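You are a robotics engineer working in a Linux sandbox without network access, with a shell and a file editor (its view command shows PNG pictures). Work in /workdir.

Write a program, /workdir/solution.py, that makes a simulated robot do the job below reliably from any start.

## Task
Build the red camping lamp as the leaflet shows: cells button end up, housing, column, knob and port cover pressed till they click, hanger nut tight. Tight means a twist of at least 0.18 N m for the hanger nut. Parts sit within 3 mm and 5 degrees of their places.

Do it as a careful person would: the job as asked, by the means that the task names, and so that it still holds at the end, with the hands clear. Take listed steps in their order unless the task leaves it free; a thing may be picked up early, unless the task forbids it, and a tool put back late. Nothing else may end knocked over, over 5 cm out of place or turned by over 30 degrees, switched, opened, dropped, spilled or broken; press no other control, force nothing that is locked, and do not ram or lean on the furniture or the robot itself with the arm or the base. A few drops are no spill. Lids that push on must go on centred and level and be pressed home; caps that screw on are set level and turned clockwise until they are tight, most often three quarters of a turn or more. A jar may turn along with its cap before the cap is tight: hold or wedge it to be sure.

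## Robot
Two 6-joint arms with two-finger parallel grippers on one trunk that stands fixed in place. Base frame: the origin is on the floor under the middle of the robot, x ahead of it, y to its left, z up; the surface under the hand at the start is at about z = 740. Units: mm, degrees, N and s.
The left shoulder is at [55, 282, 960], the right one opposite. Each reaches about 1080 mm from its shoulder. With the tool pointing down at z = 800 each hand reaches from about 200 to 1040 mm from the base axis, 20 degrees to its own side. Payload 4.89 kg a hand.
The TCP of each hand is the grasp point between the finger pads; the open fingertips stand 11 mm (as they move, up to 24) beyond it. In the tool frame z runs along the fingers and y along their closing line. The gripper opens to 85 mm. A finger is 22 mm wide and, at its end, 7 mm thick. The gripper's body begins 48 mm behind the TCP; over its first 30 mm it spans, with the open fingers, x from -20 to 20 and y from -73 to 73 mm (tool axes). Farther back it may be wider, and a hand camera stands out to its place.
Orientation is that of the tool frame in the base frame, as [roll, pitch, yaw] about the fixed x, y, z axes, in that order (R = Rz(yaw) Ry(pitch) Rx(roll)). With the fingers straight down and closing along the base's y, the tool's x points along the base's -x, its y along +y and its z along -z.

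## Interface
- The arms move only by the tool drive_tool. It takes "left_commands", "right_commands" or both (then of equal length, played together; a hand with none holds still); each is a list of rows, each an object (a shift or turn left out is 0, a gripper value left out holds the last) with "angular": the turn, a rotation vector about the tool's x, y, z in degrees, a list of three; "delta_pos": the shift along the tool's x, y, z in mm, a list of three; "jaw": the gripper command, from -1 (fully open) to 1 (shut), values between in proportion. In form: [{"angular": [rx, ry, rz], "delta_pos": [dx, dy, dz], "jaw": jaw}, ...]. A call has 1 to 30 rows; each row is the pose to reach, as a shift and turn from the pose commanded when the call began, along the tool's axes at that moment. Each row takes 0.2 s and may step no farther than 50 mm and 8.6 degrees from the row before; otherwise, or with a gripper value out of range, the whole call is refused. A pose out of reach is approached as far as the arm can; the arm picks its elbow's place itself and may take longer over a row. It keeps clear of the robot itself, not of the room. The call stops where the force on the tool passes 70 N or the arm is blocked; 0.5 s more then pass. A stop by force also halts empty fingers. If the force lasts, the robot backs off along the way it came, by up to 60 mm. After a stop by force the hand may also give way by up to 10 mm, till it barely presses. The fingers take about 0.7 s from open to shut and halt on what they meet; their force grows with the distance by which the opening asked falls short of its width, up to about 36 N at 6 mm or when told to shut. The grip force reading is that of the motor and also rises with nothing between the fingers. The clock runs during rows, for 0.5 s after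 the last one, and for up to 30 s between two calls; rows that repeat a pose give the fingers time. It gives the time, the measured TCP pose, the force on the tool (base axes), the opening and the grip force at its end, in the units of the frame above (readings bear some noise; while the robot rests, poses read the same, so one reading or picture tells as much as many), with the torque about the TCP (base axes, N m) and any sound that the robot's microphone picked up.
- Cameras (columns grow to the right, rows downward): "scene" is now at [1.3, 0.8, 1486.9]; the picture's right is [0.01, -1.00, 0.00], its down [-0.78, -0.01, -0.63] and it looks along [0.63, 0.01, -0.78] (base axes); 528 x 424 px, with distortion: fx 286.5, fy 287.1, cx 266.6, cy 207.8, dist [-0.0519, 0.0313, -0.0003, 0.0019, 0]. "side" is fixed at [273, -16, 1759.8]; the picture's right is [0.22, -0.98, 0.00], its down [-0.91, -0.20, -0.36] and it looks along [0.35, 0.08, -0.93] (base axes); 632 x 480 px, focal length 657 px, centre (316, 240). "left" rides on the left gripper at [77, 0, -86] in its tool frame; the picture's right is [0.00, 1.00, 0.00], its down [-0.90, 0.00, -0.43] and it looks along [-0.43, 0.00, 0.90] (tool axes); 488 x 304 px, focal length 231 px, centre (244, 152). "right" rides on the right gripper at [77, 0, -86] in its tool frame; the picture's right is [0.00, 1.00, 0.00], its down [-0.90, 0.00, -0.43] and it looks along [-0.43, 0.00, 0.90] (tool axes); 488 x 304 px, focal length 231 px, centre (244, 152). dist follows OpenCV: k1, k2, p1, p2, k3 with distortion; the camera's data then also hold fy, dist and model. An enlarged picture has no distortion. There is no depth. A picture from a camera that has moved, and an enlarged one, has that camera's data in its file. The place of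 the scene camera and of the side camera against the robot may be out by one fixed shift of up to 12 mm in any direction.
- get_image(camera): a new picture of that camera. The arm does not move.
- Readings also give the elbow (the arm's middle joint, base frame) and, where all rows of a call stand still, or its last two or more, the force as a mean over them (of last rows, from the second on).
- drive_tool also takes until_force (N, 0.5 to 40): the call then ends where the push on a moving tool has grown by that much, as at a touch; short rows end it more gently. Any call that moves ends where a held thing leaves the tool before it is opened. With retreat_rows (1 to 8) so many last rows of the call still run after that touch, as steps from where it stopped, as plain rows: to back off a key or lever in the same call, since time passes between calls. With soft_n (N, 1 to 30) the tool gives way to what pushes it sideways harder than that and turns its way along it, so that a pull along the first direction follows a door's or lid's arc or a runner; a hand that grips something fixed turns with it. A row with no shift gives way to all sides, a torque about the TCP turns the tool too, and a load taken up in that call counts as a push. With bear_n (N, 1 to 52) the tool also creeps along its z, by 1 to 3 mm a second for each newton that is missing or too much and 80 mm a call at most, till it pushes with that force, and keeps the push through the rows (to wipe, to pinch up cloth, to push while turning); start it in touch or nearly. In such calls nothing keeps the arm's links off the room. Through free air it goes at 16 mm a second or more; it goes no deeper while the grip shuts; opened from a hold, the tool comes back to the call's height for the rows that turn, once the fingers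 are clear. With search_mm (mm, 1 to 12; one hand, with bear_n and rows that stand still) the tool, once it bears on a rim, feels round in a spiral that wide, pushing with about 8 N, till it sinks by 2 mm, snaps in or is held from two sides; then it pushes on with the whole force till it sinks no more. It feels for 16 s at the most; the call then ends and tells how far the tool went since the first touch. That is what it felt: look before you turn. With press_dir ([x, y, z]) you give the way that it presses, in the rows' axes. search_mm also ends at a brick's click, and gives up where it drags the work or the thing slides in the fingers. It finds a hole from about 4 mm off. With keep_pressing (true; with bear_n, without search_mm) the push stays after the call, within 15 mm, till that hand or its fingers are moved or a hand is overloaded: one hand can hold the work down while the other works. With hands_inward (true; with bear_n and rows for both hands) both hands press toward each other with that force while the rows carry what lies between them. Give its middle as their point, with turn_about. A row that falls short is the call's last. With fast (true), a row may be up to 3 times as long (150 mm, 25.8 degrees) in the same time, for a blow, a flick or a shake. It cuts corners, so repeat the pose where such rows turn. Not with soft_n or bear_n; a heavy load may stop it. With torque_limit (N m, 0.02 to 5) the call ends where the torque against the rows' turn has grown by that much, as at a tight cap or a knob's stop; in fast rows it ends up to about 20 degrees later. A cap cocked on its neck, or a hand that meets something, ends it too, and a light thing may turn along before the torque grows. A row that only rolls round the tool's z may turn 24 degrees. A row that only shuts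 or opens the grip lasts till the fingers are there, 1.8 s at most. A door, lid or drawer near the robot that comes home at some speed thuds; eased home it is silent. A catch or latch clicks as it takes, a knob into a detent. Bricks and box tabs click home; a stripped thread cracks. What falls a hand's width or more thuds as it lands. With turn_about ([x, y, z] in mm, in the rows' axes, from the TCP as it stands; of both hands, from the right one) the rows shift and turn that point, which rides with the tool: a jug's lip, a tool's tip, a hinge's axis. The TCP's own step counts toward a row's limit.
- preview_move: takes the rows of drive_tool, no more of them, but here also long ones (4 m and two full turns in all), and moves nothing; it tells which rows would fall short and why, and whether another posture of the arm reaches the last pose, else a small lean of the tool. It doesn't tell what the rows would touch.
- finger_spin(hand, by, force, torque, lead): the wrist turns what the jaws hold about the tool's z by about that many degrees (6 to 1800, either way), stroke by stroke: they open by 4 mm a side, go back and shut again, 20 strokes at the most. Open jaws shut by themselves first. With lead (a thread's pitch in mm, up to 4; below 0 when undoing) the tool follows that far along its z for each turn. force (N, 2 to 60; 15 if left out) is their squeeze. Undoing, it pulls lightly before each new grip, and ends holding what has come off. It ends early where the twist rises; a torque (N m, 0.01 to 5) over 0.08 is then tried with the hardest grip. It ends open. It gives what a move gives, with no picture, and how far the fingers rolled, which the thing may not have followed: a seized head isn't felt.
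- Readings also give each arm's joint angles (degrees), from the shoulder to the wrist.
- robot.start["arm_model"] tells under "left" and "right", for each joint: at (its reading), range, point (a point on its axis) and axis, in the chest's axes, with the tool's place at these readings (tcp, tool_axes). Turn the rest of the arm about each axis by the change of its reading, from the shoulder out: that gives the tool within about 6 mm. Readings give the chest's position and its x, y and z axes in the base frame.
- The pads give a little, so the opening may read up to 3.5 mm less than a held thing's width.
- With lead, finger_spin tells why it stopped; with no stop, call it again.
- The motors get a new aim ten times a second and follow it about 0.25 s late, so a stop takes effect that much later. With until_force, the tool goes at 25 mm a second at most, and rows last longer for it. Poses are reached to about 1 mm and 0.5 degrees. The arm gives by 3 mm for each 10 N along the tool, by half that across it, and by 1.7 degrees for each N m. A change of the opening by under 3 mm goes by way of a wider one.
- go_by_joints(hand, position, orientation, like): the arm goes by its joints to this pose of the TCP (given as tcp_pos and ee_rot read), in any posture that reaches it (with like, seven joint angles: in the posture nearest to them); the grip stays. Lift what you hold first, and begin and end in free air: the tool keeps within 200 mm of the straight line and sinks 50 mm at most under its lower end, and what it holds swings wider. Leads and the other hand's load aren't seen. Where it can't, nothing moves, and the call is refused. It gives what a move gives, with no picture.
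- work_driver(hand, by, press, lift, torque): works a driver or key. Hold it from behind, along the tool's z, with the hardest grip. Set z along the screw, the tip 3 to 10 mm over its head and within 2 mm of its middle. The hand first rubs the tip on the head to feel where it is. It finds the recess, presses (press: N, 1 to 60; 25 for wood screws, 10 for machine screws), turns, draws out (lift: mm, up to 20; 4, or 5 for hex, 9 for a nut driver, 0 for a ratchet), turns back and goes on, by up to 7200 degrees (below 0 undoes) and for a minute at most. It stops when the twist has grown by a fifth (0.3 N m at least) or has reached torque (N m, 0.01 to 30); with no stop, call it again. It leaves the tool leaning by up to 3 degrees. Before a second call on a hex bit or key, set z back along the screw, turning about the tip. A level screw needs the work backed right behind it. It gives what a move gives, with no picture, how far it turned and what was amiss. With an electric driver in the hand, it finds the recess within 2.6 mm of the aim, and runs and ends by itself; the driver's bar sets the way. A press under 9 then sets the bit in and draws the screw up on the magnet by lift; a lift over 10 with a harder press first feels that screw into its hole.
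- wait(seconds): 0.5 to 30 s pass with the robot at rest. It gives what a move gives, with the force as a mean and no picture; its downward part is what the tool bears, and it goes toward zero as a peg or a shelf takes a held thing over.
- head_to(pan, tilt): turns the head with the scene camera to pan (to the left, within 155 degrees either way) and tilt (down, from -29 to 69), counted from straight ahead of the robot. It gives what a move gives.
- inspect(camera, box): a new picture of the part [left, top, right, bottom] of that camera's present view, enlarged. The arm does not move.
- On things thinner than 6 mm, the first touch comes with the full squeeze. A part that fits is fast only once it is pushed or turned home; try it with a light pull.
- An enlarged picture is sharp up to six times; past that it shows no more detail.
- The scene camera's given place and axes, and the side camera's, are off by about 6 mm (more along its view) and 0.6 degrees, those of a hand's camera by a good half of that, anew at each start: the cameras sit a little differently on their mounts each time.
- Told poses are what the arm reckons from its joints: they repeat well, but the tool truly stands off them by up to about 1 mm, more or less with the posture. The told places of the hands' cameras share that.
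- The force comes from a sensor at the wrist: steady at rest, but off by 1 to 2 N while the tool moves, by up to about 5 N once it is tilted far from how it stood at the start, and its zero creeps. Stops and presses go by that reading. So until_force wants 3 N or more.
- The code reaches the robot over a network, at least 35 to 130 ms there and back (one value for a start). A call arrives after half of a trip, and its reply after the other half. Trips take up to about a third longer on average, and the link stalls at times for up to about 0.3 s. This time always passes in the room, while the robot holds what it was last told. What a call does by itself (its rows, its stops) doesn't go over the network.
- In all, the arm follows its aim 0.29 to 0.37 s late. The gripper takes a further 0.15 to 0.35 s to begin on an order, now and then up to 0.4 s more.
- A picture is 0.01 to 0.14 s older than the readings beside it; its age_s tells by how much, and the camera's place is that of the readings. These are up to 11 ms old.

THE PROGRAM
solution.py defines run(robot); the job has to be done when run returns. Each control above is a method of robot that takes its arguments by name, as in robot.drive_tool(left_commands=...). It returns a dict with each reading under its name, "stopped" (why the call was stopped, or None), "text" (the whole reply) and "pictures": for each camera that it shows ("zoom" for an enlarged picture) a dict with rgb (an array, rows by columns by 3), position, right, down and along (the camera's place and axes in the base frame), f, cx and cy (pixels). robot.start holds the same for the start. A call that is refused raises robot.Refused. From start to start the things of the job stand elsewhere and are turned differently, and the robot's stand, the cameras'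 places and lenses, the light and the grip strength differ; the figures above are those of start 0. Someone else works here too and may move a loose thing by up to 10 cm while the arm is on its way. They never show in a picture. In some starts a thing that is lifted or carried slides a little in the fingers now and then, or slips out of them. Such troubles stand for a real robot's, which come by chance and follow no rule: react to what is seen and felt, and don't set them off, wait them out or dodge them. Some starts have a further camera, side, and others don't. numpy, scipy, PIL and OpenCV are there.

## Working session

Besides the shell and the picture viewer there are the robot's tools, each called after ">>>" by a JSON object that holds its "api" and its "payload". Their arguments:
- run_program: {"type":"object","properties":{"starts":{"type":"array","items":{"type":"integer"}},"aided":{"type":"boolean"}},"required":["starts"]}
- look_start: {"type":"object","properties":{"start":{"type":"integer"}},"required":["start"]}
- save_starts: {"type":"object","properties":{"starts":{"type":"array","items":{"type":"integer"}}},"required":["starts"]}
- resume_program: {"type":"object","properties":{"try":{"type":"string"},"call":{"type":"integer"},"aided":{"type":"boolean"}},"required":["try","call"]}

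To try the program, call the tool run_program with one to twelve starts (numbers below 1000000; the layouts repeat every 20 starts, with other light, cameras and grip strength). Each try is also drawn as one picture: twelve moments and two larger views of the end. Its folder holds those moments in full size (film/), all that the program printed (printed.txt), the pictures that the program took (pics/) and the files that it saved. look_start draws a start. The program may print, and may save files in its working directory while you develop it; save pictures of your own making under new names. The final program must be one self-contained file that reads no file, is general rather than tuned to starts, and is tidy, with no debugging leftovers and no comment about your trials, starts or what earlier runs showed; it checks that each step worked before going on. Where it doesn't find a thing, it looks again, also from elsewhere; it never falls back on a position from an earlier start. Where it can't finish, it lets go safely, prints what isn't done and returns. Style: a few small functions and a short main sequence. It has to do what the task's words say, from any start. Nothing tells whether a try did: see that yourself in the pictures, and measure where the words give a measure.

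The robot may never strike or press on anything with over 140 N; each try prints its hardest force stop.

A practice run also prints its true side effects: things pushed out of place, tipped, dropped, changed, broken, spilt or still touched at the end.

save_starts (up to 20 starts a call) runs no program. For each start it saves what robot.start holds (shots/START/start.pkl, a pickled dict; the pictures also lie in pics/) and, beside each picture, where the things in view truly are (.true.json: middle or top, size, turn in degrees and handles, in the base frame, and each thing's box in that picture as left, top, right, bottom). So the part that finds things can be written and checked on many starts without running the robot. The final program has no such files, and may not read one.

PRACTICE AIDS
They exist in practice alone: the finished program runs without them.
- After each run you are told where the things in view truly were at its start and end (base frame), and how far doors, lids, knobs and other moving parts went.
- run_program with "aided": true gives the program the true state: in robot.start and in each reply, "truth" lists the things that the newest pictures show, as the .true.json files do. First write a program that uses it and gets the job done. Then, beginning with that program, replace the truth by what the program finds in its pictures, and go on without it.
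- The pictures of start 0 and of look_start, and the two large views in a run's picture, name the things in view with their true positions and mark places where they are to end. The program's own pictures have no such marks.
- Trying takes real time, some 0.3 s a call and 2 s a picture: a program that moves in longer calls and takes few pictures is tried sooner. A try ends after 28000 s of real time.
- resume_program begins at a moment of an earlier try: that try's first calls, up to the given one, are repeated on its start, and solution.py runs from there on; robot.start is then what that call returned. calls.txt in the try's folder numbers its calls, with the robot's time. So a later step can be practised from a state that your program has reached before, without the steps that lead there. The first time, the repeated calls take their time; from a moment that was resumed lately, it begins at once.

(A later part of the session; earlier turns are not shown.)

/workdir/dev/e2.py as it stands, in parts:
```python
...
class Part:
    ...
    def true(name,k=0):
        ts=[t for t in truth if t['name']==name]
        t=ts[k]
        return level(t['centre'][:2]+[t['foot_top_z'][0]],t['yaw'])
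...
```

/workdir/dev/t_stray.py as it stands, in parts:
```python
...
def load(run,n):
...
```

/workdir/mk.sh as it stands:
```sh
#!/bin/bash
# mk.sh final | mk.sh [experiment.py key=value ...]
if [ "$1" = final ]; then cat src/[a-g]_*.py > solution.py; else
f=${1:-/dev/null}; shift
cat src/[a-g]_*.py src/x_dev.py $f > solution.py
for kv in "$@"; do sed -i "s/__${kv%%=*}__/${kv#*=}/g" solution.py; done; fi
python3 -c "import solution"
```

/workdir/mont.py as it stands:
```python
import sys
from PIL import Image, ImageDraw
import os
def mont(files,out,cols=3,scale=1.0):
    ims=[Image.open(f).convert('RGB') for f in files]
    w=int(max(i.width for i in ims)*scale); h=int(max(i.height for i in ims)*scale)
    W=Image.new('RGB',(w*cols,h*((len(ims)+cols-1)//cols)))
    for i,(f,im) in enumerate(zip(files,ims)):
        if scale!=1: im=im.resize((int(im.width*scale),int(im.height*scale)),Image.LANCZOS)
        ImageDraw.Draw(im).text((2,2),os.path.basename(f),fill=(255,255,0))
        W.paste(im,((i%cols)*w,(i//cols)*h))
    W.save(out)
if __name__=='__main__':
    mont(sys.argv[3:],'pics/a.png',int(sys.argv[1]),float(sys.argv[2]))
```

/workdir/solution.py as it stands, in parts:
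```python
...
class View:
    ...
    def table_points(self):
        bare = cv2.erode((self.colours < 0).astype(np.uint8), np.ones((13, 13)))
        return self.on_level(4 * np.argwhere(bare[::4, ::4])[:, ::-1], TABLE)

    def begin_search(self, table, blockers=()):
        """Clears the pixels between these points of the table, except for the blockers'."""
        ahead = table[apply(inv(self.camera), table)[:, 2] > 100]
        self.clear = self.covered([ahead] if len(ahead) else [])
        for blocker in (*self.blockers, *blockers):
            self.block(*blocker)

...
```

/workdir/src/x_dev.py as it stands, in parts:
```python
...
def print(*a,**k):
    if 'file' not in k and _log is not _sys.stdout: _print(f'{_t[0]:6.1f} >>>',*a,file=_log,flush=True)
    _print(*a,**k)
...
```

```bash
cd /workdir; cat src/f_steps.py
```

```text
# ---------------------------------------------------------------- getting a part into a hand

# The tool's pose in the part's frame, the width between the pads, and how far these reach over the part.
Grasp = namedtuple("Grasp", "tool width depth")


def grasp_at(part, tips):
    """The grasp with the fingertips at this pose in the part's frame."""
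    points = apply(inv(tips), part.shape.points)
    points = points[(np.abs(points[:, 0]) < 11) & (points[:, 2] < 0)]
    half = np.abs(points[:, 1]).max(initial=0)
    depth = min(-points[side * points[:, 1] > half - 1.5, 2].min(initial=0) for side in (-1, 1))
    return Grasp(tips @ pose((0, 0, -tip(min(85, 2 * half)))), 2 * half, depth)


def mounting_grasps(part):
    """From the part's upper end. The board is held off its middle, so that the fingers pass the cells."""
    tips = top_down((0, -3, part.grip), 90) if part.shape is BOARD else top_down((0, 0, part.grip))
    return [grasp_at(part, turn @ tips) for turn in part.turns]


def passing_grasps(part):
    """From above, on the lower end of a part that lies or is overturned."""
    hilt = part.grip - 3.5 if part.grip >= 8 else 7
    if part.at[2, 2] < -0.7:
        return [grasp_at(part, turn @ pose((0, 0, min(hilt, 15)))) for turn in yaws(min(part.symmetry, 90))]
    x, y, z = apply(part.at, (0, 0, min(hilt - 11, part.shape.size / 2)))
    place = x, y, max(TABLE + 1.2, z - 12)
    return [grasp_at(part, inv(part.at) @ top_down(place, heading(part.at[:, 2]) + yaw)) for yaw in (0, 180)]


def shifting_grasps(part):
    """Leaning if need be; a part that lies may also be taken near an end, or by its highest bit."""
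    standing, lying = part.at[2, 2] > 0.7, abs(part.at[2, 2]) < 0.7
    height = part.at[2, 3] + part.grip if standing else part.middle[2] - 12
    end, top = np.ptp(part.shape.corners[:, 2]) / 2 - 5, part.corners[:, 2].max()
    spots = [(0, height), *product((-end, end) if lying else (), (height, top - 3.2))]
    frame = level((*part.middle[:2], 0), heading(part.at[:, 2 if lying else 0]))
    turns = yaws(15 if standing and len(part.turns) > 2 else 90)
    places = [pose((x, 0, max(z, TABLE + 1.2 + abs(lean) / 5.5))) @ turn @ pose(turn=(0, 180 + lean, 0))
              for (x, z), turn, lean in product(spots, turns, (0, -10, 10, -20, 20, -35, 35))]
    return [grasp_at(part, inv(part.at) @ frame @ place) for place in places]


def rescuing_grasps(part):
    """At several points along the axis of a part that has gone astray."""
    length, top = part.shape.corners[:, 2].max(), part.corners[:, 2].max()
    spots = apply(part.at, [(0, 0, z) for z in np.linspace(4, length - 4, int(length / 15) + 2)])
    turns = yaws(15 if abs(part.at[2, 2]) > 0.95 else 90)
    places = [level((x, y, max(z + rise, top - 28)), heading(part.at[:, 2])) @ turn @ pose(turn=(0, 180 + lean, 0))
              for (x, y, z), rise, turn, lean in product(spots, (-2, 2), turns, (0, -20, 20))]
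    return [grasp_at(part, inv(part.at) @ place) for place in places]


def hover(part, grasp):
    """The tool's pose over the part, from where it looks at it."""
    tool = part.at @ grasp.tool
    return raised(tool, max(part.corners[:, 2].max() + 35, TABLE + 90) + tip(grasp.width) - tool[2, 3])


def grasp_cost(bench, hand, part, grasp):
    tool = part.at @ grasp.tool
    if grasp.width > 70 or grasp.depth < 2 or not (hand.reaches(tool) and hand.reaches(hover(part, grasp))):
        return np.inf
    return (hand.effort(tool) + 20 * (1 + tool[2, 2]) - tool[1, 3] * hand.side / 300 + 30 / grasp.depth ** 2
            + crowding(gripper(round(grasp.width + CLEARANCE)), tool, bench.obstacles(part)))


def seat_cost(bench, hand, part, hold, seat):
    """The cost of bringing the part, held like this, to its seat at this turn."""
    tool = lowest_pose(bench, bench.lamp.at @ seat @ inv(hold))
    if not (hand.reaches(tool) and hand.reaches(raised(tool, part.entry + 25))):
        return np.inf
    effort = hand.posture(tool)[2] / 30 if part.shape is NUT else hand.effort(tool)
    return effort + crowding(gripper(round(np.ptp(part.shape.corners[:, 1]) + CLEARANCE)), tool, bench.obstacles(part))


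def seats(part):
    return [pose(part.seat) @ turn for turn in part.turns]


def lowest_pose(bench, tool):
    """The tool's pose, or as near to it as the lamp's top lets the palm come."""
    return raised(tool, max(0, bench.lamp.corners[:, 2].max() - 44 - tool[2, 3]))


def can_mount(bench, hand, part):
    hold = inv(mounting_grasps(part)[0].tool)
    return any(seat_cost(bench, hand, part, hold, seat) < np.inf for seat in seats(part))


def plan_pick(bench, part):
    """A hand, its grasp, and what it has to do with the part before that can be mounted."""
    mounters = [hand for hand in bench.hands if can_mount(bench, hand, part)]
    if not mounters:
        raise Failed(f"no hand can bring the {part.name} to the lamp")
    if part.at[2, 2] > 0.7:
        plans = [*product(mounters, mounting_grasps(part), [None])]
    else:
        plans = [*product(map(bench.other, mounters), passing_grasps(part), [hand_over])]
    plans += product(bench.hands, shifting_grasps(part), [set_down])
    plan = cheapest(plans, lambda plan: grasp_cost(bench, plan[0], part, plan[1]) + 4 * (plan[2] is set_down))
    if plan is None:
        raise Failed(f"no hand can get at the {part.name}")
    return plan


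def grip(hand, part, grasp):
    """Comes down on the part and shuts the fingers."""
    tool = part.at @ grasp.tool
    hand.move(raised(tool, part.corners[:, 2].max() + 6 + tip(grasp.width) - tool[2, 3]))
    hand.feel(tool)
    if hand.tool[2, 3] > tool[2, 3] + 2:
        raise Failed(f"the fingers met something over the {part.name}")
    hand.take(part, part.at, grasp.width)


def pick(bench, part):
    """Lifts the part. Gives the hand and what it has to do next."""
    for _ in range(3):
        hand, grasp, sequel = plan_pick(bench, part)
        expected = part.at
        bench.visit(hand, hover(part, grasp), grasp.width + CLEARANCE)
        bench.examine(hand, part)
        if (apart(expected, part.at) < (8, 12)).all() and grasp_cost(bench, hand, part, grasp) < np.inf:
            break
    else:
        raise Failed(f"the {part.name} looks different each time")
    grip(hand, part, grasp)
    hand.move(raised(hand.tool, 25), step=10)
    return hand, sequel


def check_hold(hand):
    """Measures how the part sits in the fingers."""
    shape = hand.part.shape
    view = hand.look(apply(hand.held, shape.corners), 8)
    view.blockers.pop()
    pivot = hand.tool @ pose((0, 0, tip(hand.opening) - 5))
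    change = coarse_fit(view, shape, hand.held, pivot, grid(x=range(-5, 6), z=range(-4, 11), ry=range(-12, 13, 2)), 0.6)
    kept = fit(view, shape, hand.held, pivot, (0.4, 0.3, 0.5, 0.3, 0.5, 0.5))
    slid = fit(view, shape, hand.held, pivot, (3, 0.3, 3, 0.5, 4, 2), change)
    found = kept if kept.share > slid.share - 0.08 else slid
    if found.share < 0.45:
        raise Failed(f"the {hand.part.name} doesn't show in the hand")
    hand.hold = inv(hand.tool) @ found.at


def set_down(bench, hand):
    """Puts the part down, as it is held, at a free place that both hands reach."""
    part, room = hand.part, Shape([cylinder(30, 0, 120, corners=12)])
    places = [pose((x, y, TABLE)) for x in range(420, 700, 20) for y in range(-200, 201, 20)]
    place = cheapest(places, lambda place: crowding(room, place, bench.obstacles(), 70) + max(
        other.effort(place @ top_down((0, 0, 150))) for other in bench.hands) / 10)
    part.at, shape = hand.held, hand.bulk
    rest = pose((*-part.middle[:2], 25 - apply(hand.tool, shape.corners)[:, 2].min())) @ hand.tool
    tool = cheapest([] if place is None else [place @ turn @ rest for turn in yaws(30)],
                    lambda tool: hand.effort(tool) + crowding(shape, raised(tool, -25), bench.obstacles()))
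    if tool is None:
        raise Failed(f"there is no room to put the {part.name} down")
    bench.visit(hand, tool)
    with suppress(Failed):
        check_hold(hand)
    hand.feel(raised(hand.tool, -60))
    part.at = raised(hand.held, TABLE - apply(hand.held, part.shape.corners)[:, 2].min())
    hand.let_go(part.corners[:, 2].max() + 15)


def rescue(bench, part):
    """Lifts a part off what it has fallen on, gripping it as deep as the fingers get, and puts it on the table."""
    plan = cheapest(product(bench.hands, rescuing_grasps(part)), lambda plan: grasp_cost(bench, plan[0], part, plan[1]))
    if plan is None:
        raise Failed(f"no hand can get at the {part.name}")
    hand, grasp = plan
    bench.visit(hand, hover(part, grasp), grasp.width + CLEARANCE)
    hand.feel(raised(part.at @ grasp.tool, -8))
    hand.move(raised(hand.tool, 1.5))
    hand.take(part, part.at, grasp.width)
    hand.move(raised(hand.tool, 25), step=10)
    set_down(bench, hand)


def meeting(giver, taker, grasp):
    """The giver's pose in free air in which both hands are at ease for the taker's grasp."""
    def cost(tool):
        other = tool @ giver.hold @ grasp.tool
        bend = min(giver.posture(tool)[1], taker.posture(other)[1])
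        return giver.effort(tool) + taker.effort(other) + 20 * other[2, 2] - 5 * bend

    lean = np.degrees(np.arccos((giver.hold @ grasp.tool)[2, 2].clip(-1, 1))) / 2
    return cheapest([level((520, 0, 1050), yaw) @ pose(turn=(-lean * giver.side, 0, 0)) @ top_down((0, 0, 25), roll)
                     for yaw in range(-45, 46, 15) for roll in range(0, 360, 15)], cost)


def hand_over(bench, giver):
    """Passes the part to the other hand, which takes it from its upper end."""
    part, taker = giver.part, bench.other(giver)
    grasp = cheapest(mounting_grasps(part), lambda grasp: crowding(
        gripper(round(grasp.width + CLEARANCE)), giver.hold @ grasp.tool, [(gripper(round(giver.opening)), np.eye(4))]))
    offer = grasp and meeting(giver, taker, grasp)
    if offer is None:
        raise Failed(f"the {part.name} can't be passed on")
    bench.visit(giver, offer)
    check_hold(giver)
    bench.travel(taker, giver.held @ grasp.tool @ pose((0, 0, -45)), grasp.width + CLEARANCE + 3)
    shape = part.shape.joined(pads(giver.opening), inv(giver.hold))
    view = taker.look(apply(giver.held, part.shape.corners), 15, [(fingers(round(giver.opening)), giver.tool)])
    pivot = pose(apply(giver.held, part.shape.corners.mean(0)))
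    change = coarse_fit(view, shape, giver.held, pivot, grid(*[range(-3, 4)] * 3), 0.6)
    found = fit(view, shape, giver.held, pivot, (1.2, 1.2, 1.2, 0.4, 0.4, 0.4), change)
    if found.share < 0.4:
        raise Failed(f"the {taker.name} hand doesn't see the {part.name}")
    taker.move(found.at @ grasp.tool @ pose((0, 0, -22)))
    taker.feel(found.at @ grasp.tool)
    taker.take(part, found.at, grasp.width)
    giver.part = None
    giver.set_opening(giver.opening + CLEARANCE + 5)
    giver.move(giver.tool @ pose((0, 0, -70)), step=20)
    bench.park(giver)


def fetch(bench, part):
    """Gets the part into a hand that can mount it."""
    for _ in range(3):
        hand, sequel = pick(bench, part)
        if sequel:
            sequel(bench, hand)
        if bench.holder(part):
            return
    raise Failed(f"the {part.name} can't be gripped for mounting")


# ---------------------------------------------------------------- mounting

def check_lamp(bench, hand, reach):
    """Measures where the lamp stands, within so many mm of where it stood."""
    lamp = bench.lamp
    view = hand.look(lamp.corners, 5, bench.obstacles(lamp))
    found = settle(view, lamp.shape, lamp.at, reach, reach / 2)
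    found = fit(view, lamp.shape, found.at, pose(found.at[:3, 3]), (2, 2, 1, 0, 0, 2), reaches=(0.8, 0.5, 0.3))
    if found.share < 0.45:
        raise Failed("the lamp is not where it was")
    lamp.at = found.at


def line_up(bench, hand):
    """Brings the part just over its place on the lamp."""
    part = hand.part
    seat = cheapest(seats(part), lambda seat: seat_cost(bench, hand, part, hand.hold, seat))
    if seat is None:
        raise Failed(f"the {hand.name} hand can't bring the {part.name} to the lamp")

    def over(height):
        return raised(bench.lamp.at @ seat @ inv(hand.hold), height)

    high = bench.overhead(hand, over(part.entry + 25), hand.bulk)
    if apart(high, over(part.entry + 25))[0] > 20:
        bench.visit(hand, high)
        check_lamp(bench, hand, 8)
        hand.move(over(part.entry + 25))
    else:
        bench.visit(hand, over(part.entry + 25))
    check_hold(hand)
    check_lamp(bench, hand, 5)
    hand.move(over(part.entry + 10), step=20)
    for height in (6, 3):
        goal = over(part.entry + height)
        if norm((goal - hand.tool)[:2, 3]) < 0.45:
            goal[:2, 3] = hand.tool[:2, 3]
        hand.move(goal)


def gap(bench, part, at):
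    """How far this pose of the part is over its seat."""
    return at[2, 3] - bench.lamp.at[2, 3] - part.seat[2]


def insert(bench, hand):
    """Lowers the part into its place till it touches."""
    line_up(bench, hand)
    hand.feel(lowest_pose(bench, raised(hand.tool, -gap(bench, hand.part, hand.held) - 8)))


def press_home(bench, hand):
    """Presses the part into its seat, unless the palm is down at the column, along which it will slide."""
    part, clicked = hand.part, "snap" in hand.reply["text"]
    if lowest_pose(bench, raised(hand.tool, -3))[2, 3] > hand.tool[2, 3] - 2:
        return check_lamp(bench, hand, 3)
    clicked |= hand.press(10)
    if not clicked and gap(bench, part, hand.held) > 3:
        clicked |= hand.press(10, search_mm=3)
    for force in (20, 30):
        if part.clicks and not clicked and gap(bench, part, hand.held) < 3:
            clicked |= hand.press(force)
    if not clicked and not -5 < gap(bench, part, hand.held) < (1 if part.clicks else 3):
        raise Failed(f"the {part.name} didn't go home")


def screw(hand, angle, **options):
    """Turns the nut clockwise about its axis, as far as the wrist can. Gives the angle that it went."""
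    start, axis = hand.roll, pose(hand.held[:3, 3])
    angle = min(angle, 165 - start)
    hand.move(*[axis @ level((0, 0, 0), -turned) @ inv(axis) @ hand.tool
                for turned in np.linspace(0, angle, int(abs(angle) / 7.9) + 2)[1:]], **options)
    return hand.roll - start


def regrip(hand, height):
    """Takes the nut, which has come down to this height, anew by its eye, with the wrist turned back."""
    nut, at = hand.part, level((*hand.held[:2, 3], height), heading(hand.held[:, 0]))
    grasps = [grasp_at(nut, top_down((0, 0, 19), yaw)) for yaw in (0, 180)]
    grasp = cheapest(grasps, lambda grasp: (hand.posture(at @ grasp.tool)[2] + 168) % 360)
    hand.let_go(height + 22, nut.shape.size)
    hand.spin(hand.posture(at @ grasp.tool)[2] - hand.roll)
    hand.move(at @ grasp.tool)
    hand.take(nut, at, grasp.width)


def tighten(hand):
    """Screws the nut down till it takes well over the twist that counts as tight.
    A push on the nut's shoulder keeps the lamp from turning along."""
    top, turned = hand.held[2, 3], screw(hand, 330, bear_n=8, torque_limit=0.1)
    while turned < (THREAD / PITCH + 2) * 360:
        regrip(hand, top - PITCH * turned / 360)
        hand.press(30)
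        turned += screw(hand, 330, bear_n=30, torque_limit=0.12)
        while hand.roll < 162:
            turned += screw(hand, 5, bear_n=30)
            if hand.twist > 1.8 * TIGHT:
                return
    raise Failed("the nut doesn't get tight")


def mount(bench, hand):
    """Makes the part fast in its place, lets go and looks at it."""
    part = hand.part
    press_home(bench, hand)
    part.at = cheapest([bench.lamp.at @ seat for seat in seats(part)], lambda at: apart(at, hand.held)[1])
    try:
        if part.shape is NUT:
            tighten(hand)
            part.at = raised(hand.held, -gap(bench, part, hand.held) - THREAD)
    finally:
        hand.let_go(max(bench.lamp.corners[:, 2].max(), part.corners[:, 2].max()) + 15)
    view = hand.look(part.corners, 8, bench.obstacles(part))
    change = coarse_fit(view, part.shape, part.at, part.at, grid(*[np.arange(-3.5, 3.6, 0.7)] * 2), 0.5)
    found = fit(view, part.shape, part.at, part.at, (1.5, 1.5, 1, 1, 1, 1), change)
    if found.share < 0.4 or (apart(part.at, found.at) > (4.5, 6)).any():
        raise Failed(f"the {part.name} doesn't show in its seat")


def find_on_lamp(bench, hand, part):
    """The part's pose if it shows in or over its seat, or else None."""
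    poses = [bench.lamp.at @ pose(part.seat) @ turn for turn in yaws(15 if part.shape is NUT else 360, 180)]
    corners = apply(poses[0], part.shape.corners)
    view = hand.look(np.vstack([corners, corners + (0, 0, part.entry)]), 10, bench.obstacles(part))
    heights = grid(z=np.arange(-THREAD if part.shape is NUT else 0, part.entry + 3))
    fits = [fit(view, part.shape, at, at, (1, 1, 3, 2, 2, 3), coarse_fit(view, part.shape, at, at, heights, 0.6))
            for at in poses]
    return best([(0.6, None)] + [(found.share, found.at) for found in fits])[1]
```

```bash
cd /workdir; cat src/g_main.py src/x_dev.py dev/e8.py dev/t_stray.py dev/mis.sh dev/sum.py; ls runs
```

```text
# ---------------------------------------------------------------- the job

def look_at_lamp(bench, part):
    """Takes a close look at the lamp. Gives the part's pose if it is in or over its seat."""
    top = (*bench.lamp.middle[:2], bench.lamp.corners[:, 2].max() + 110)
    poses = [(hand, top_down(top, yaw)) for hand in bench.hands if not hand.part for yaw in (0, 45, -45)]
    choice = cheapest(poses, lambda choice: choice[0].effort(choice[1]) - top[1] * choice[0].side / 300
                      + crowding(gripper(85), choice[1], bench.obstacles()))
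    if choice:
        bench.visit(*choice, 85)
        bench.examine(choice[0], bench.lamp)
        if part.touched and not bench.holder(part):
            return find_on_lamp(bench, choice[0], part)


def look_round(bench, part):
    """Surveys the table, from other sides too while the part is missing. Tells whether it is in or over its seat."""
    views = []
    for yaw in (0, 110, -110):
        views += bench.sweep(yaw)
        bench.survey(views, part)
        if bench.leaflet.at is not None and bench.lamp.at is not None:
            at = look_at_lamp(bench, part)
            if at is not None:
                part.at, part.astray = at, False
            if part.at is not None:
                return at is not None
    raise Failed(f"the leaflet, the lamp or the {part.name} isn't found")


def build_in(bench, part, again):
    """Fetches and mounts the part, or goes on from where a mishap has left it."""
    if (again or part.at is None) and look_round(bench, part):
        if abs(gap(bench, part, part.at)) < 2 and not part.clicks and part.shape is not NUT:
            return
        hand, grasp, _ = plan_pick(bench, part)
        bench.visit(hand, hover(part, grasp), grasp.width + CLEARANCE)
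        grip(hand, part, grasp)
    else:
        if part.astray:
            rescue(bench, part)
        if bench.holder(part):
            try:
                check_hold(bench.holder(part))
            except Failed:
                set_down(bench, bench.holder(part))
        if not bench.holder(part):
            fetch(bench, part)
        insert(bench, bench.holder(part))
    mount(bench, bench.holder(part))


def persist(step, attempts=8):
    """Repeats the step till it works; it is told whether it has been tried before."""
    for attempt in range(attempts):
        try:
            return step(attempt > 0)
        except Failed as mishap:
            print(f"Mishap: {mishap}.")
    raise Failed("too many mishaps")


def get_ready(bench, hand, again):
    hand.home = raised(hand.home, 15 * again)
    bench.travel(hand, hand.home, 85)
    hand.calibrate()


def withdraw(bench, hand, again):
    if hand.part:
        set_down(bench, hand)
    bench.park(hand)


def run(robot):
    bench = Bench(robot)
    try:
        for hand in bench.hands:
            persist(partial(get_ready, bench, hand))
        for part in bench.parts:
            persist(partial(build_in, bench, part))
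            bench.add(part)
        print("The lamp is built.")
    except Failed:
        print("Not mounted:", ", ".join(part.name for part in bench.parts if part in bench.things))
    for hand in bench.hands:
        with suppress(Failed):
            persist(partial(withdraw, bench, hand), 2)


# ---- development helpers
import sys as _sys
np.set_printoptions(suppress=True,linewidth=200)
_n=[0]; _t=[0]; _drawn=set(); _DRAW=True
def draw(view, tag, *items):
    if not _DRAW: return
    im=np.ascontiguousarray(((view.rgb/255)**.8*255).astype(np.uint8))
    for shape,at in items:
        for u in view.edges(shape,at)[1]:
            x,y=np.round(u).astype(int); im[y,x]=(0,255,0)
    _n[0]+=1
    cv2.imwrite(f'v{_n[0]:03d}_{tag}.jpg',im[...,::-1])
def fmt(T): return f'{T[:3,3].round(2)} {turn_of(T).round(1)}'
def heard(r):
    skip=('t:','left_','right_','chest','head pan','left joints','right joints')
    return ' | '.join(l for l in r['text'].split('\n') if not l.startswith(skip))
_log=open('log.txt','w') if __name__!='solution' else _sys.stdout
def log(*a): print(f'{_t[0]:6.1f}',*a,file=_log,flush=True)
_print=print
def print(*a,**k):
    if 'file' not in k and _log is not _sys.stdout: _print(f'{_t[0]:6.1f} >>>',*a,file=_log,flush=True)
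    _print(*a,**k)
_fit=fit
def fit(view,shape,at,*a,**k):
    r=_fit(view,shape,at,*a,**k); who=_sys._getframe(1).f_code.co_name
    if who not in('settle','calibrate','<listcomp>'):
        log('   fit',who,'change',(r.at-at)[:3,3].round(2),turn_of(r.at@inv(at)).round(1),'share',round(r.share,2),r.merit); draw(view,who,(shape,r.at))
    return r
_rec=recognise
def recognise(view,thing):
    r=_rec(view,thing); log('   recognise',thing.name,fmt(r.at),'off',(r.at-thing.at)[:3,3].round(1),round(r.share,2),r.merit); draw(view,'rec_'+thing.name.split()[-1],(thing.shape,r.at)); return r
_drive=Hand.drive
def _d(self,rows,aim=None,**o):
    try: return _drive(self,rows,aim,**o)
    finally:
        r=self.reply; _t[0]=r['t']; h=heard(r); who=_sys._getframe(1).f_code.co_name
        err=None if aim is None else (self.tool-aim)[:3,3]
        if o or h or who!='move' or norm(err)>1.5:
            log('     ',self.name[0],who,o,self.tool[:3,3].round(1),'' if err is None else f'err {err.round(1)}','roll',round(self.posture(self.tool)[2]),'F',self.force,'Mz',r[self.name+'_moment'][2],'w',self.opening,h[:230])
Hand.drive=_d
_plan=plan_pick
def plan_pick(b,p):
    h,g,s=_plan(b,p); T=p.at@g.tool
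    log('  plan',p.name,h.name,s and s.__name__,'w',round(g.width,1),'d',round(g.depth,1),'lean',round(np.degrees(np.arccos(np.clip(-T[2,2],-1,1)))),'cost',round(grasp_cost(b,h,p,g),1),'at',p.middle.round()); return h,g,s
_lu=line_up
def line_up(b,h):
    _lu(b,h); log('  lined up',h.part.name,'gap',gap(b,h.part,h.held).round(1),'err',(h.held[:3,3]-apply(b.lamp.at,h.part.seat))[:2].round(2),'hold',fmt(h.hold),'lamp',fmt(b.lamp.at))
_ph=press_home
def press_home(b,h):
    p=h.part
    try: _ph(b,h)
    finally: log('  pressed',p.name,'gap',gap(b,p,h.held).round(1))
_sv=Bench.survey; _sn=[0]
def _s(self,views,part):
    if part.touched:
        import pickle; _sn[0]+=1
        pickle.dump(dict(views=[(dict(rgb=v.rgb.astype(np.uint8),f=v.focal,cx=v.centre[0]+.5,cy=v.centre[1]+.5),v.camera,[(s.solids,a) for s,a in v.blockers]) for v in views],part=part.name,held=bool(self.holder(part)),
            truth=globals().get('_truth')),open(f'survey{_sn[0]:02d}.pkl','wb'))
    _sv(self,views,part)
    log('  survey',_sn[0],' '.join(f"{t.name.split()[-1][:5]}{'None' if t.at is None else t.middle[:2].round().astype(int)}"+('' if t.at is None or t.at[2,2]>.7 else '!') for t in self.things))
    if part.astray: log('  astray',part.name,apply(inv(self.lamp.at),part.middle).round(),'tilt',np.degrees(np.arccos(part.at[2,2])).round())
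Bench.survey=_s
_fa=find_astray
def find_astray(v,p,t):
    r=_fa(v,p,t); log('   find_astray',round(r[0],2),'middle',apply(r[1],p.shape.corners).mean(0).round()); return r
_cal=Hand.calibrate
def _c(self):
    try: _cal(self)
    finally:
        log('   calibrate',self.name,fmt(inv(CAMERA)@self.mount))
Hand.calibrate=_c
TN={'base':'lamp base','first cell':'green cell','second cell':'green cell','board':'circuit board','knob':'yellow knob','housing':'red housing','column':'light column','ring':'cooling ring','cone':'reflector cone','diffuser':'white diffuser','hood':'red hood','nut':'hanger nut'}
_drop={}
_cl=check_lamp
def check_lamp(b,h,reach):
    p=h.part
    seed=int(abs(h.robot.start['left_tcp_pos'][0])*10)
    if p and p.name not in _drop and b.parts.index(p)%__MOD__==(seed+__OFF__)%__MOD__:
        _drop[p.name]=1; rng=np.random.default_rng(seed+b.parts.index(p)+__OFF__*100); a=rng.uniform(0,6.28); d=rng.uniform(0,30)
        h.move(pose((d*np.cos(a),d*np.sin(a),0))@h.tool)
        z=h.held[2,3]-TABLE
        h.part=None; h.set_opening(h.opening+14); h.robot.wait(seconds=3)
        tr={}; globals()["_truth"]=tr
        for c in('scene',h.name):
            for t in h.robot.get_image(camera=c)['truth']:
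                if t['name']==TN.get(p.name,p.name): tr[tuple(t['centre'])]=t
        print('DROP',p.name,'from',round(z),'off',round(d),[(apply(inv(b.lamp.at),t['centre']).round().tolist(),'tilt',t['tilt'],'foot',round(t['foot_top_z'][0]-740)) for t in tr.values()])
        draw(h.look(b.lamp.corners,40),'drop_'+p.name.split()[-1])
        raise Failed('dropped')
    _cl(b,h,reach)
import sys,pickle,re,time,glob; sys.path[:0]=['/workdir','/workdir/dev']
import solution as S, numpy as np, cv2, fake
np.set_printoptions(suppress=True,linewidth=200)
def nums(s): return [float(x) for x in re.findall(r'-?\d+\.?\d*(?:e[-+]?\d+)?',s)]
def load(run,n):
    d=pickle.load(open(f'/workdir/runs/{run}/survey{n:02d}.pkl','rb'))
    views=[S.View(p,c,[(S.Shape(so),a) for so,a in bl]) for p,c,bl in d['views']]
    L=open(f'/workdir/runs/{run}/log.txt').read().split('\n')
    i=[k for k,l in enumerate(L) if f' survey {n} ' in l][-1]
    c=[l for l in L[i:] if 'recognise base' in l]+[l for l in L[:i] if 'recognise base' in l][::-1]
    v=nums(c[0][7:]); lamp=S.pose(v[:3],v[3:6])
    drop=[l for l in L[:i] if 'DROP' in l]
    b=S.Bench(fake.Fake(0)); b.lamp.at=lamp
    for p in b.parts:
        if p.name==d['part']: break
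        p.at=lamp@S.pose(p.seat); b.add(p)
    p.touched=True
    return b,p,views,lamp,drop[-1][11:] if drop else ''
def show(views,masks,shape,at,name,centre):
    ims=[]
    for v,m in zip(views,masks):
        u=v.project(centre).round().astype(int)
        if not(20<u[0]<468 and 20<u[1]<284): continue
        im=v.rgb.astype(np.uint8).copy(); im2=(im*.5).astype(np.uint8); im2[v.clear==0]//=4; im2[m>0]=(255,0,255)
        for c in cv2.findContours(v.silhouette(shape,at),cv2.RETR_EXTERNAL,cv2.CHAIN_APPROX_NONE)[0]: im2[c[:,0,1],c[:,0,0]]=(0,255,0)
        ims.append(np.vstack([cv2.resize(cv2.getRectSubPix(x,(110,110),tuple(map(float,u))),None,fx=1.6,fy=1.6) for x in(im,im2)]))
    ims=(ims+[ims[0]*0]*7)[:7]
    cv2.imwrite(name,np.hstack(ims)[...,::-1])
if __name__=='__main__':
  for k,a in enumerate(sys.argv[1:]):
    run,n=a.split(':'); b,p,views,lamp,drop=load(run,int(n))
    table=np.vstack([v.table_points() for v in views])
    for v in views: v.begin_search(table)
    sc={t:b.spot(views,t) for t in b.things}
    print(a,drop[:150]); print('   table score',round(sc[p],2),p.at is not None and p.middle.round(),'others min',min(round(s,2) for t,s in sc.items() if t is not p),'lamp off',S.apart(lamp,b.lamp.at).round())
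    b.lamp.at=lamp
    for v in views: v.begin_search(table,b.alike(p))
    t0=time.time(); s,at=S.find_astray(views,p,table); p.at=at
    print('   astray',round(s,2),S.apply(S.inv(lamp),p.middle).round(),'tilt',np.degrees(np.arccos(at[2,2])).round(),'cpu',round(time.time()-t0,1))
    show(views,[v.showing(p.colours[:1]) for v in views],p.shape,at,f'/tmp/st{k}.png',S.apply(lamp,(0,0,40)))
#!/bin/bash
# mis.sh run [before after]: the log round each mishap
grep -B${2:-8} -A${3:-4} ">>> Mishap" runs/$1/log.txt | sed -e 's/stopped in row \([0-9]*\) ([a-z]* hand): /STOP\1 /' -e "s/the force on the tool changed by as much as was asked.*/touch/" -e 's/  */ /g' | cut -c1-230
import sys,re,numpy as np
def nums(s): return [float(x) for x in re.findall(r'-?\d+\.?\d*(?:e[-+]?\d+)?',s)]
rows={}
for r in sys.argv[1:]:
    cur=None; d={}
    for l in open(f'runs/{r}/log.txt'):
        l=l[7:].strip()
        if l.startswith('plan'): cur=re.match(r'plan (.*?) (left|right)',l).group(1); d=rows.setdefault(cur,{})
        elif cur is None: continue
        elif l.startswith('recognise') and 'base' not in l: d.setdefault('rec',[]).append(nums(l)[-2])
        elif l.startswith('fit'):
            w=l.split()[1]; n=nums(l)
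            d.setdefault(w,[]).append(n[6])
            if w=='mount': d.setdefault('m_mm',[]).append(-np.linalg.norm(n[:3])); d.setdefault('m_deg',[]).append(-np.linalg.norm(n[3:6]))
        elif l.startswith('lined'): n=nums(l); d.setdefault('err',[]).append(-np.hypot(n[1],n[2]))
        elif l.startswith('pressed'): d.setdefault('gap',[]).append(nums(l)[-1])
        elif 'snap' in l: d.setdefault('snap',[]).append(l.split()[1][0]+(re.search(r"bear_n': (\d+)",l) or [0,''])[1])
for k,d in rows.items():
    print(f'{k:12s}',' '.join(f"{w[-5:]} {abs(min(v)):.2f}" for w,v in d.items() if w not in('gap','snap')),'| gap',min(d.get('gap',[9])),max(d.get('gap',[9])),' '.join(d.get('snap',[])))
002_start0
003_start0
004_start0
005_start0
006_start20
006_start21
006_start22
006_start23
006_start24
006_start25
006_start26
006_start27
006_start28
006_start29
007_start0
008_start0
009_start0
010_start0
011_start0
012_start0
013_start0
014_start0
015_start0
016_start30
016_start31
016_start32
016_start33
016_start34
016_start35
016_start36
016_start37
016_start38
016_start39
017_start41
018_start41
019_start41
020_start53
020_start54
020_start58
020_start60
021_start42
021_start43
021_start45
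021_start48
021_start56
021_start73
022_start45
023_start64
023_start65
023_start69
023_start70
023_start75
023_start77
026_start26
026_start27
026_start31
026_start32
027_start26
027_start27
```

```bash
cd /workdir; ./mk.sh final; ls runs/027_start2[67]/*.pkl runs/026*/*.pkl; time python3 dev/t_stray.py 027_start26:2 027_start27:1 027_start27:2 027_start27:4; python3 mont.py 1 1 /tmp/st0.png /tmp/st1.png /tmp/st2.png /tmp/st3.png; nproc
```

```text
runs/027_start26/survey01.pkl
runs/027_start26/survey02.pkl
runs/027_start26/survey03.pkl
runs/027_start26/survey04.pkl
runs/027_start26/survey05.pkl
runs/027_start26/survey06.pkl
runs/027_start26/survey07.pkl
runs/027_start26/survey08.pkl
runs/027_start26/survey09.pkl
runs/027_start26/survey10.pkl
runs/027_start27/survey01.pkl
runs/027_start27/survey02.pkl
runs/027_start27/survey03.pkl
runs/027_start27/survey04.pkl
runs/027_start27/survey05.pkl
runs/027_start27/survey06.pkl
runs/027_start27/survey07.pkl
runs/027_start27/survey08.pkl
runs/027_start27/survey09.pkl
runs/027_start27/survey10.pkl
027_start26:2 DROP second cell from 135 off 4 [([2.0, -20.0, 40.0], 'tilt', 79, 'foot', 22), ([-31.0, 7.0, 38.0], 'tilt', 1, 'foot', 6)]
   table score 0.2 False others min 0.68 lamp off [  1. 180.]
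   astray 0.61 [  3. -21.  43.] tilt 110.0 cpu 0.9
027_start27:1 DROP first cell from 135 off 1 [([-15.0, 4.0, 38.0], 'tilt', 84, 'foot', 22), ([59.0, -84.0, 33.0], 'tilt', 0, 'foot', 0)]
   table score 0.2 False others min 0.56 lamp off [2. 1.]
   astray 0.52 [-16.  -6.  23.] tilt 136.0 cpu 1.0
027_start27:2 DROP second cell from 136 off 9 [([-30.0, 7.0, 39.0], 'tilt', 0, 'foot', 6), ([-9.0, -1.0, 59.0], 'tilt', 0, 'foot', 26)]
   table score 0.2 False others min 0.56 lamp off [2. 1.]
   astray 0.48 [-8. -1. 43.] tilt 177.0 cpu 1.0
027_start27:4 DROP port cover from 136 off 18 [([22.0, 15.0, 34.0], 'tilt', 0, 'foot', 26)]
   table score 0.49 [971. 485. 748.] others min 0.55 lamp off [2. 0.]
   astray 0.36 [-65. -19.  -0.] tilt 115.0 cpu 0.6
2

real	0m41.715s
user	0m43.083s
sys	0m0.426s
```

View /workdir/pics/a.png

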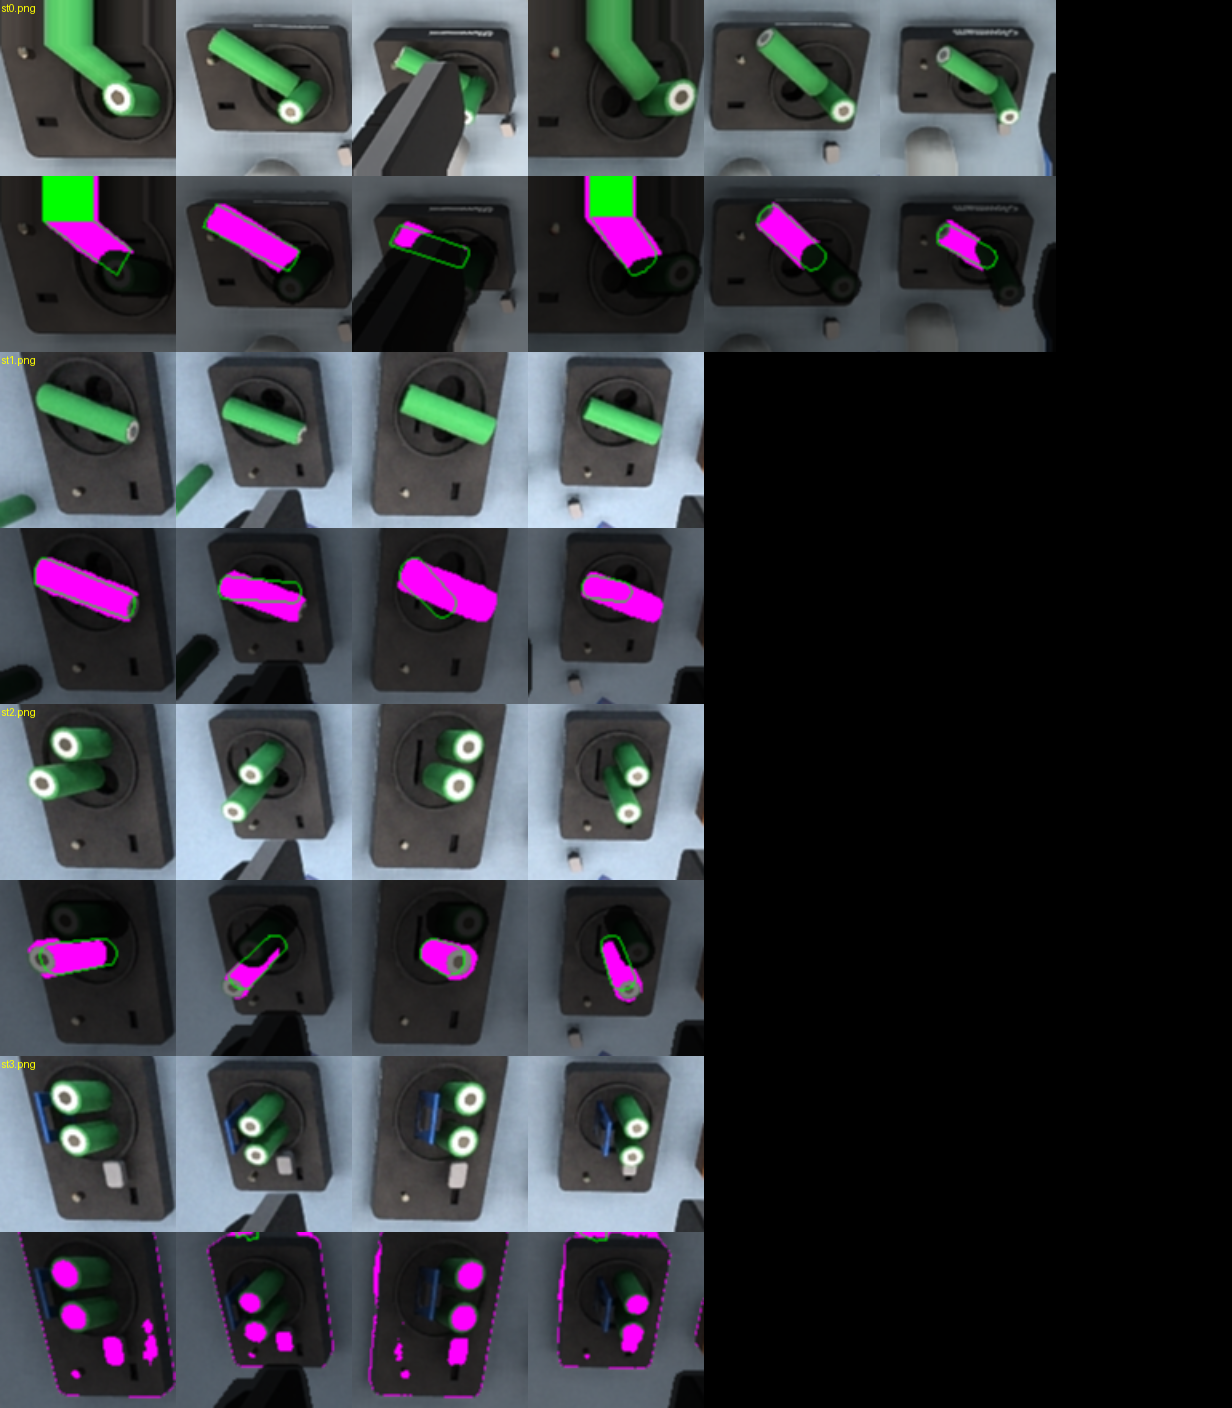

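```bash
cd /workdir; cat > /tmp/t1.py <<'E'
import sys; sys.path[:0]=['/workdir','/workdir/dev']
import solution as S, numpy as np, cv2, t_stray as T
from scipy.spatial import ConvexHull
for run,n in(('027_start27',4),('027_start26',2)):
    b,p,views,lamp,drop=T.load(run,n)
    table=np.vstack([v.table_points() for v in views])
    print(run,len(views),table.min(0).round(),table.max(0).round()); print(table[ConvexHull(table[:,:2]).vertices,:2].round().astype(int).tolist())
    ims=[]
    for v in views[:12]:
        v.begin_search(table); im=v.rgb.astype(np.uint8).copy(); im[v.clear==0]//=2; ims.append(cv2.resize(im,None,fx=.6,fy=.6))
    ims=(ims+[ims[0]*0]*12)[:12]
    cv2.imwrite(f'/tmp/sv_{run}.png',np.vstack([np.hstack(ims[i:i+4]) for i in(0,4,8)])[...,::-1])
E
python3 /tmp/t1.py; python3 mont.py 1 1 /tmp/sv_027_start27.png /tmp/sv_027_start26.png
python3 - <<'E'
import json,glob,numpy as np
P=[]
for f in glob.glob('/workdir/shots/*/pics/*scene*.true.json'):
    d=json.load(open(f)); d=d if isinstance(d,list) else d.get('things',d)
    for t in d:
        if 'centre' in t and 'leaflet' not in t['name']: P.append(t['centre'][:2])
P=np.array(P); print(len(P),P.min(0),P.max(0))
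E
```

```text
027_start27 12 [ 336. -682.  740.] [1018.  506.  740.]
[[340, 504], [336, 137], [336, -117], [337, -410], [338, -664], [387, -681], [674, -682], [944, -670], [951, -665], [983, -633], [1016, -537], [1018, 236], [1016, 474], [1015, 491], [951, 501], [913, 503], [631, 506], [500, 506], [347, 505]]
027_start26 12 [ 337. -626.  740.] [1070.  556.  740.]
[[1061, -567], [1070, 321], [1068, 536], [988, 550], [921, 554], [792, 556], [353, 555], [341, 553], [340, 395], [338, -122], [337, -625], [368, -625], [489, -626], [638, -626], [792, -624], [957, -621], [981, -620]]
898 [ 411. -529.] [926. 507.]
```

View /workdir/pics/a.png

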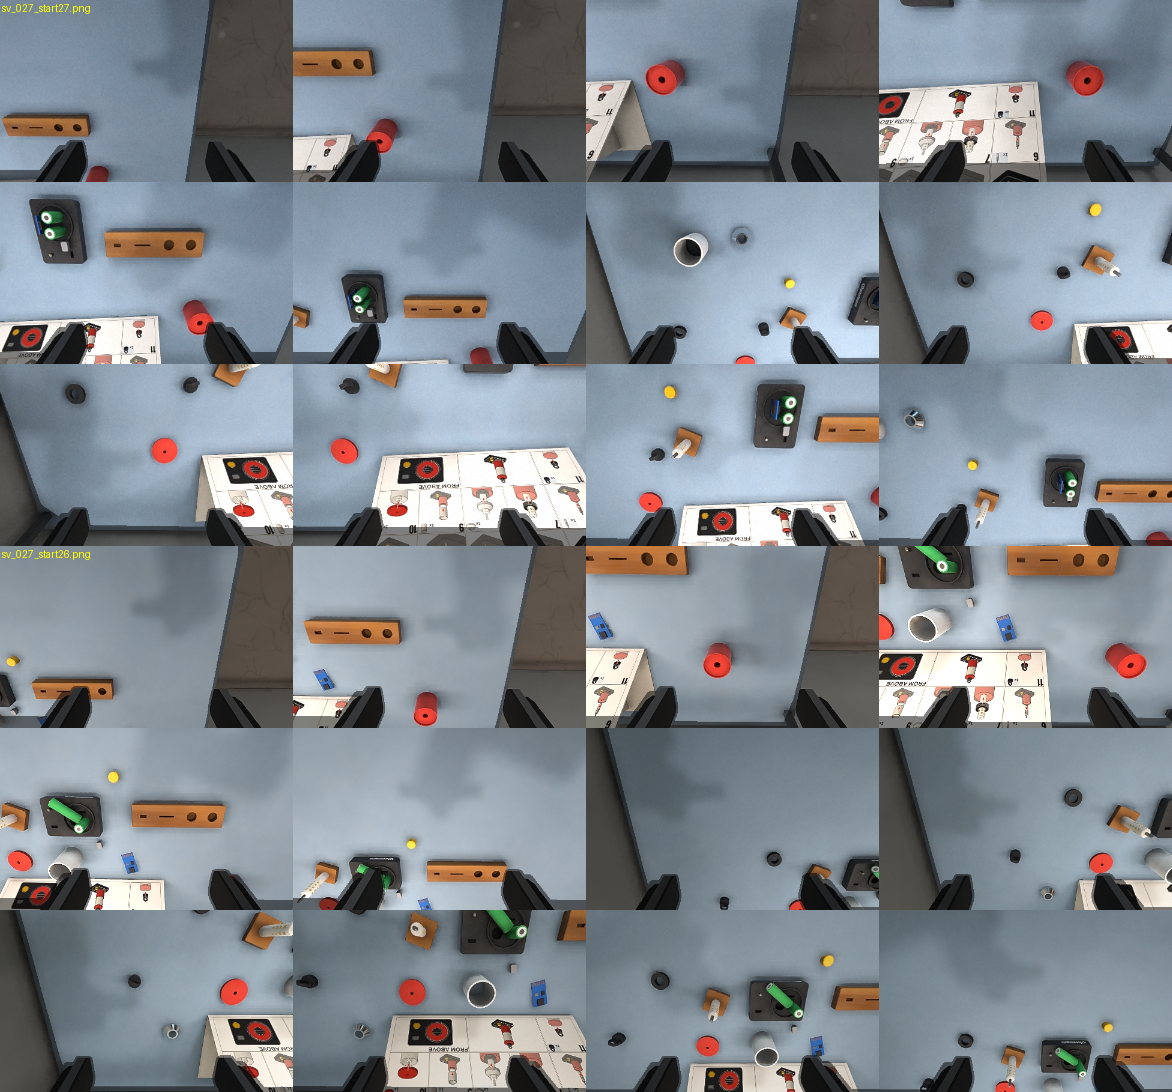

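```bash
cd /workdir; ls runs/027_start27 | head -30; ls shots | head -50 | tr '\n' ' '; python3 mont.py 2 1 start0/pics/000_scene.png shots/107/pics/*scene.png shots/105/pics/*scene.png shots/113/pics/*scene.png
```

```text
calls.txt
film
film.png
log.txt
pics
printed.txt
solution.py
survey01.pkl
survey02.pkl
survey03.pkl
survey04.pkl
survey05.pkl
survey06.pkl
survey07.pkl
survey08.pkl
survey09.pkl
survey10.pkl
v001_rec_base.jpg
v002_rec_cell.jpg
v003_drop_cell.jpg
v004_rec_base.jpg
v005_find_on_lamp.jpg
v006_check_hold.jpg
v007_check_hold.jpg
v008_rec_cell.jpg
v009_rec_cell.jpg
v010_check_hold.jpg
v011_check_hold.jpg
v012_hand_over.jpg
v013_check_lamp.jpg
0 1 10 100 101 102 103 104 105 106 107 108 109 11 110 111 112 113 114 115 116 117 118 119 12 120 121 122 123 124 125 126 127 128 129 13 130 131 132 133 134 135 136 137 138 14 15 16 17 18 
```

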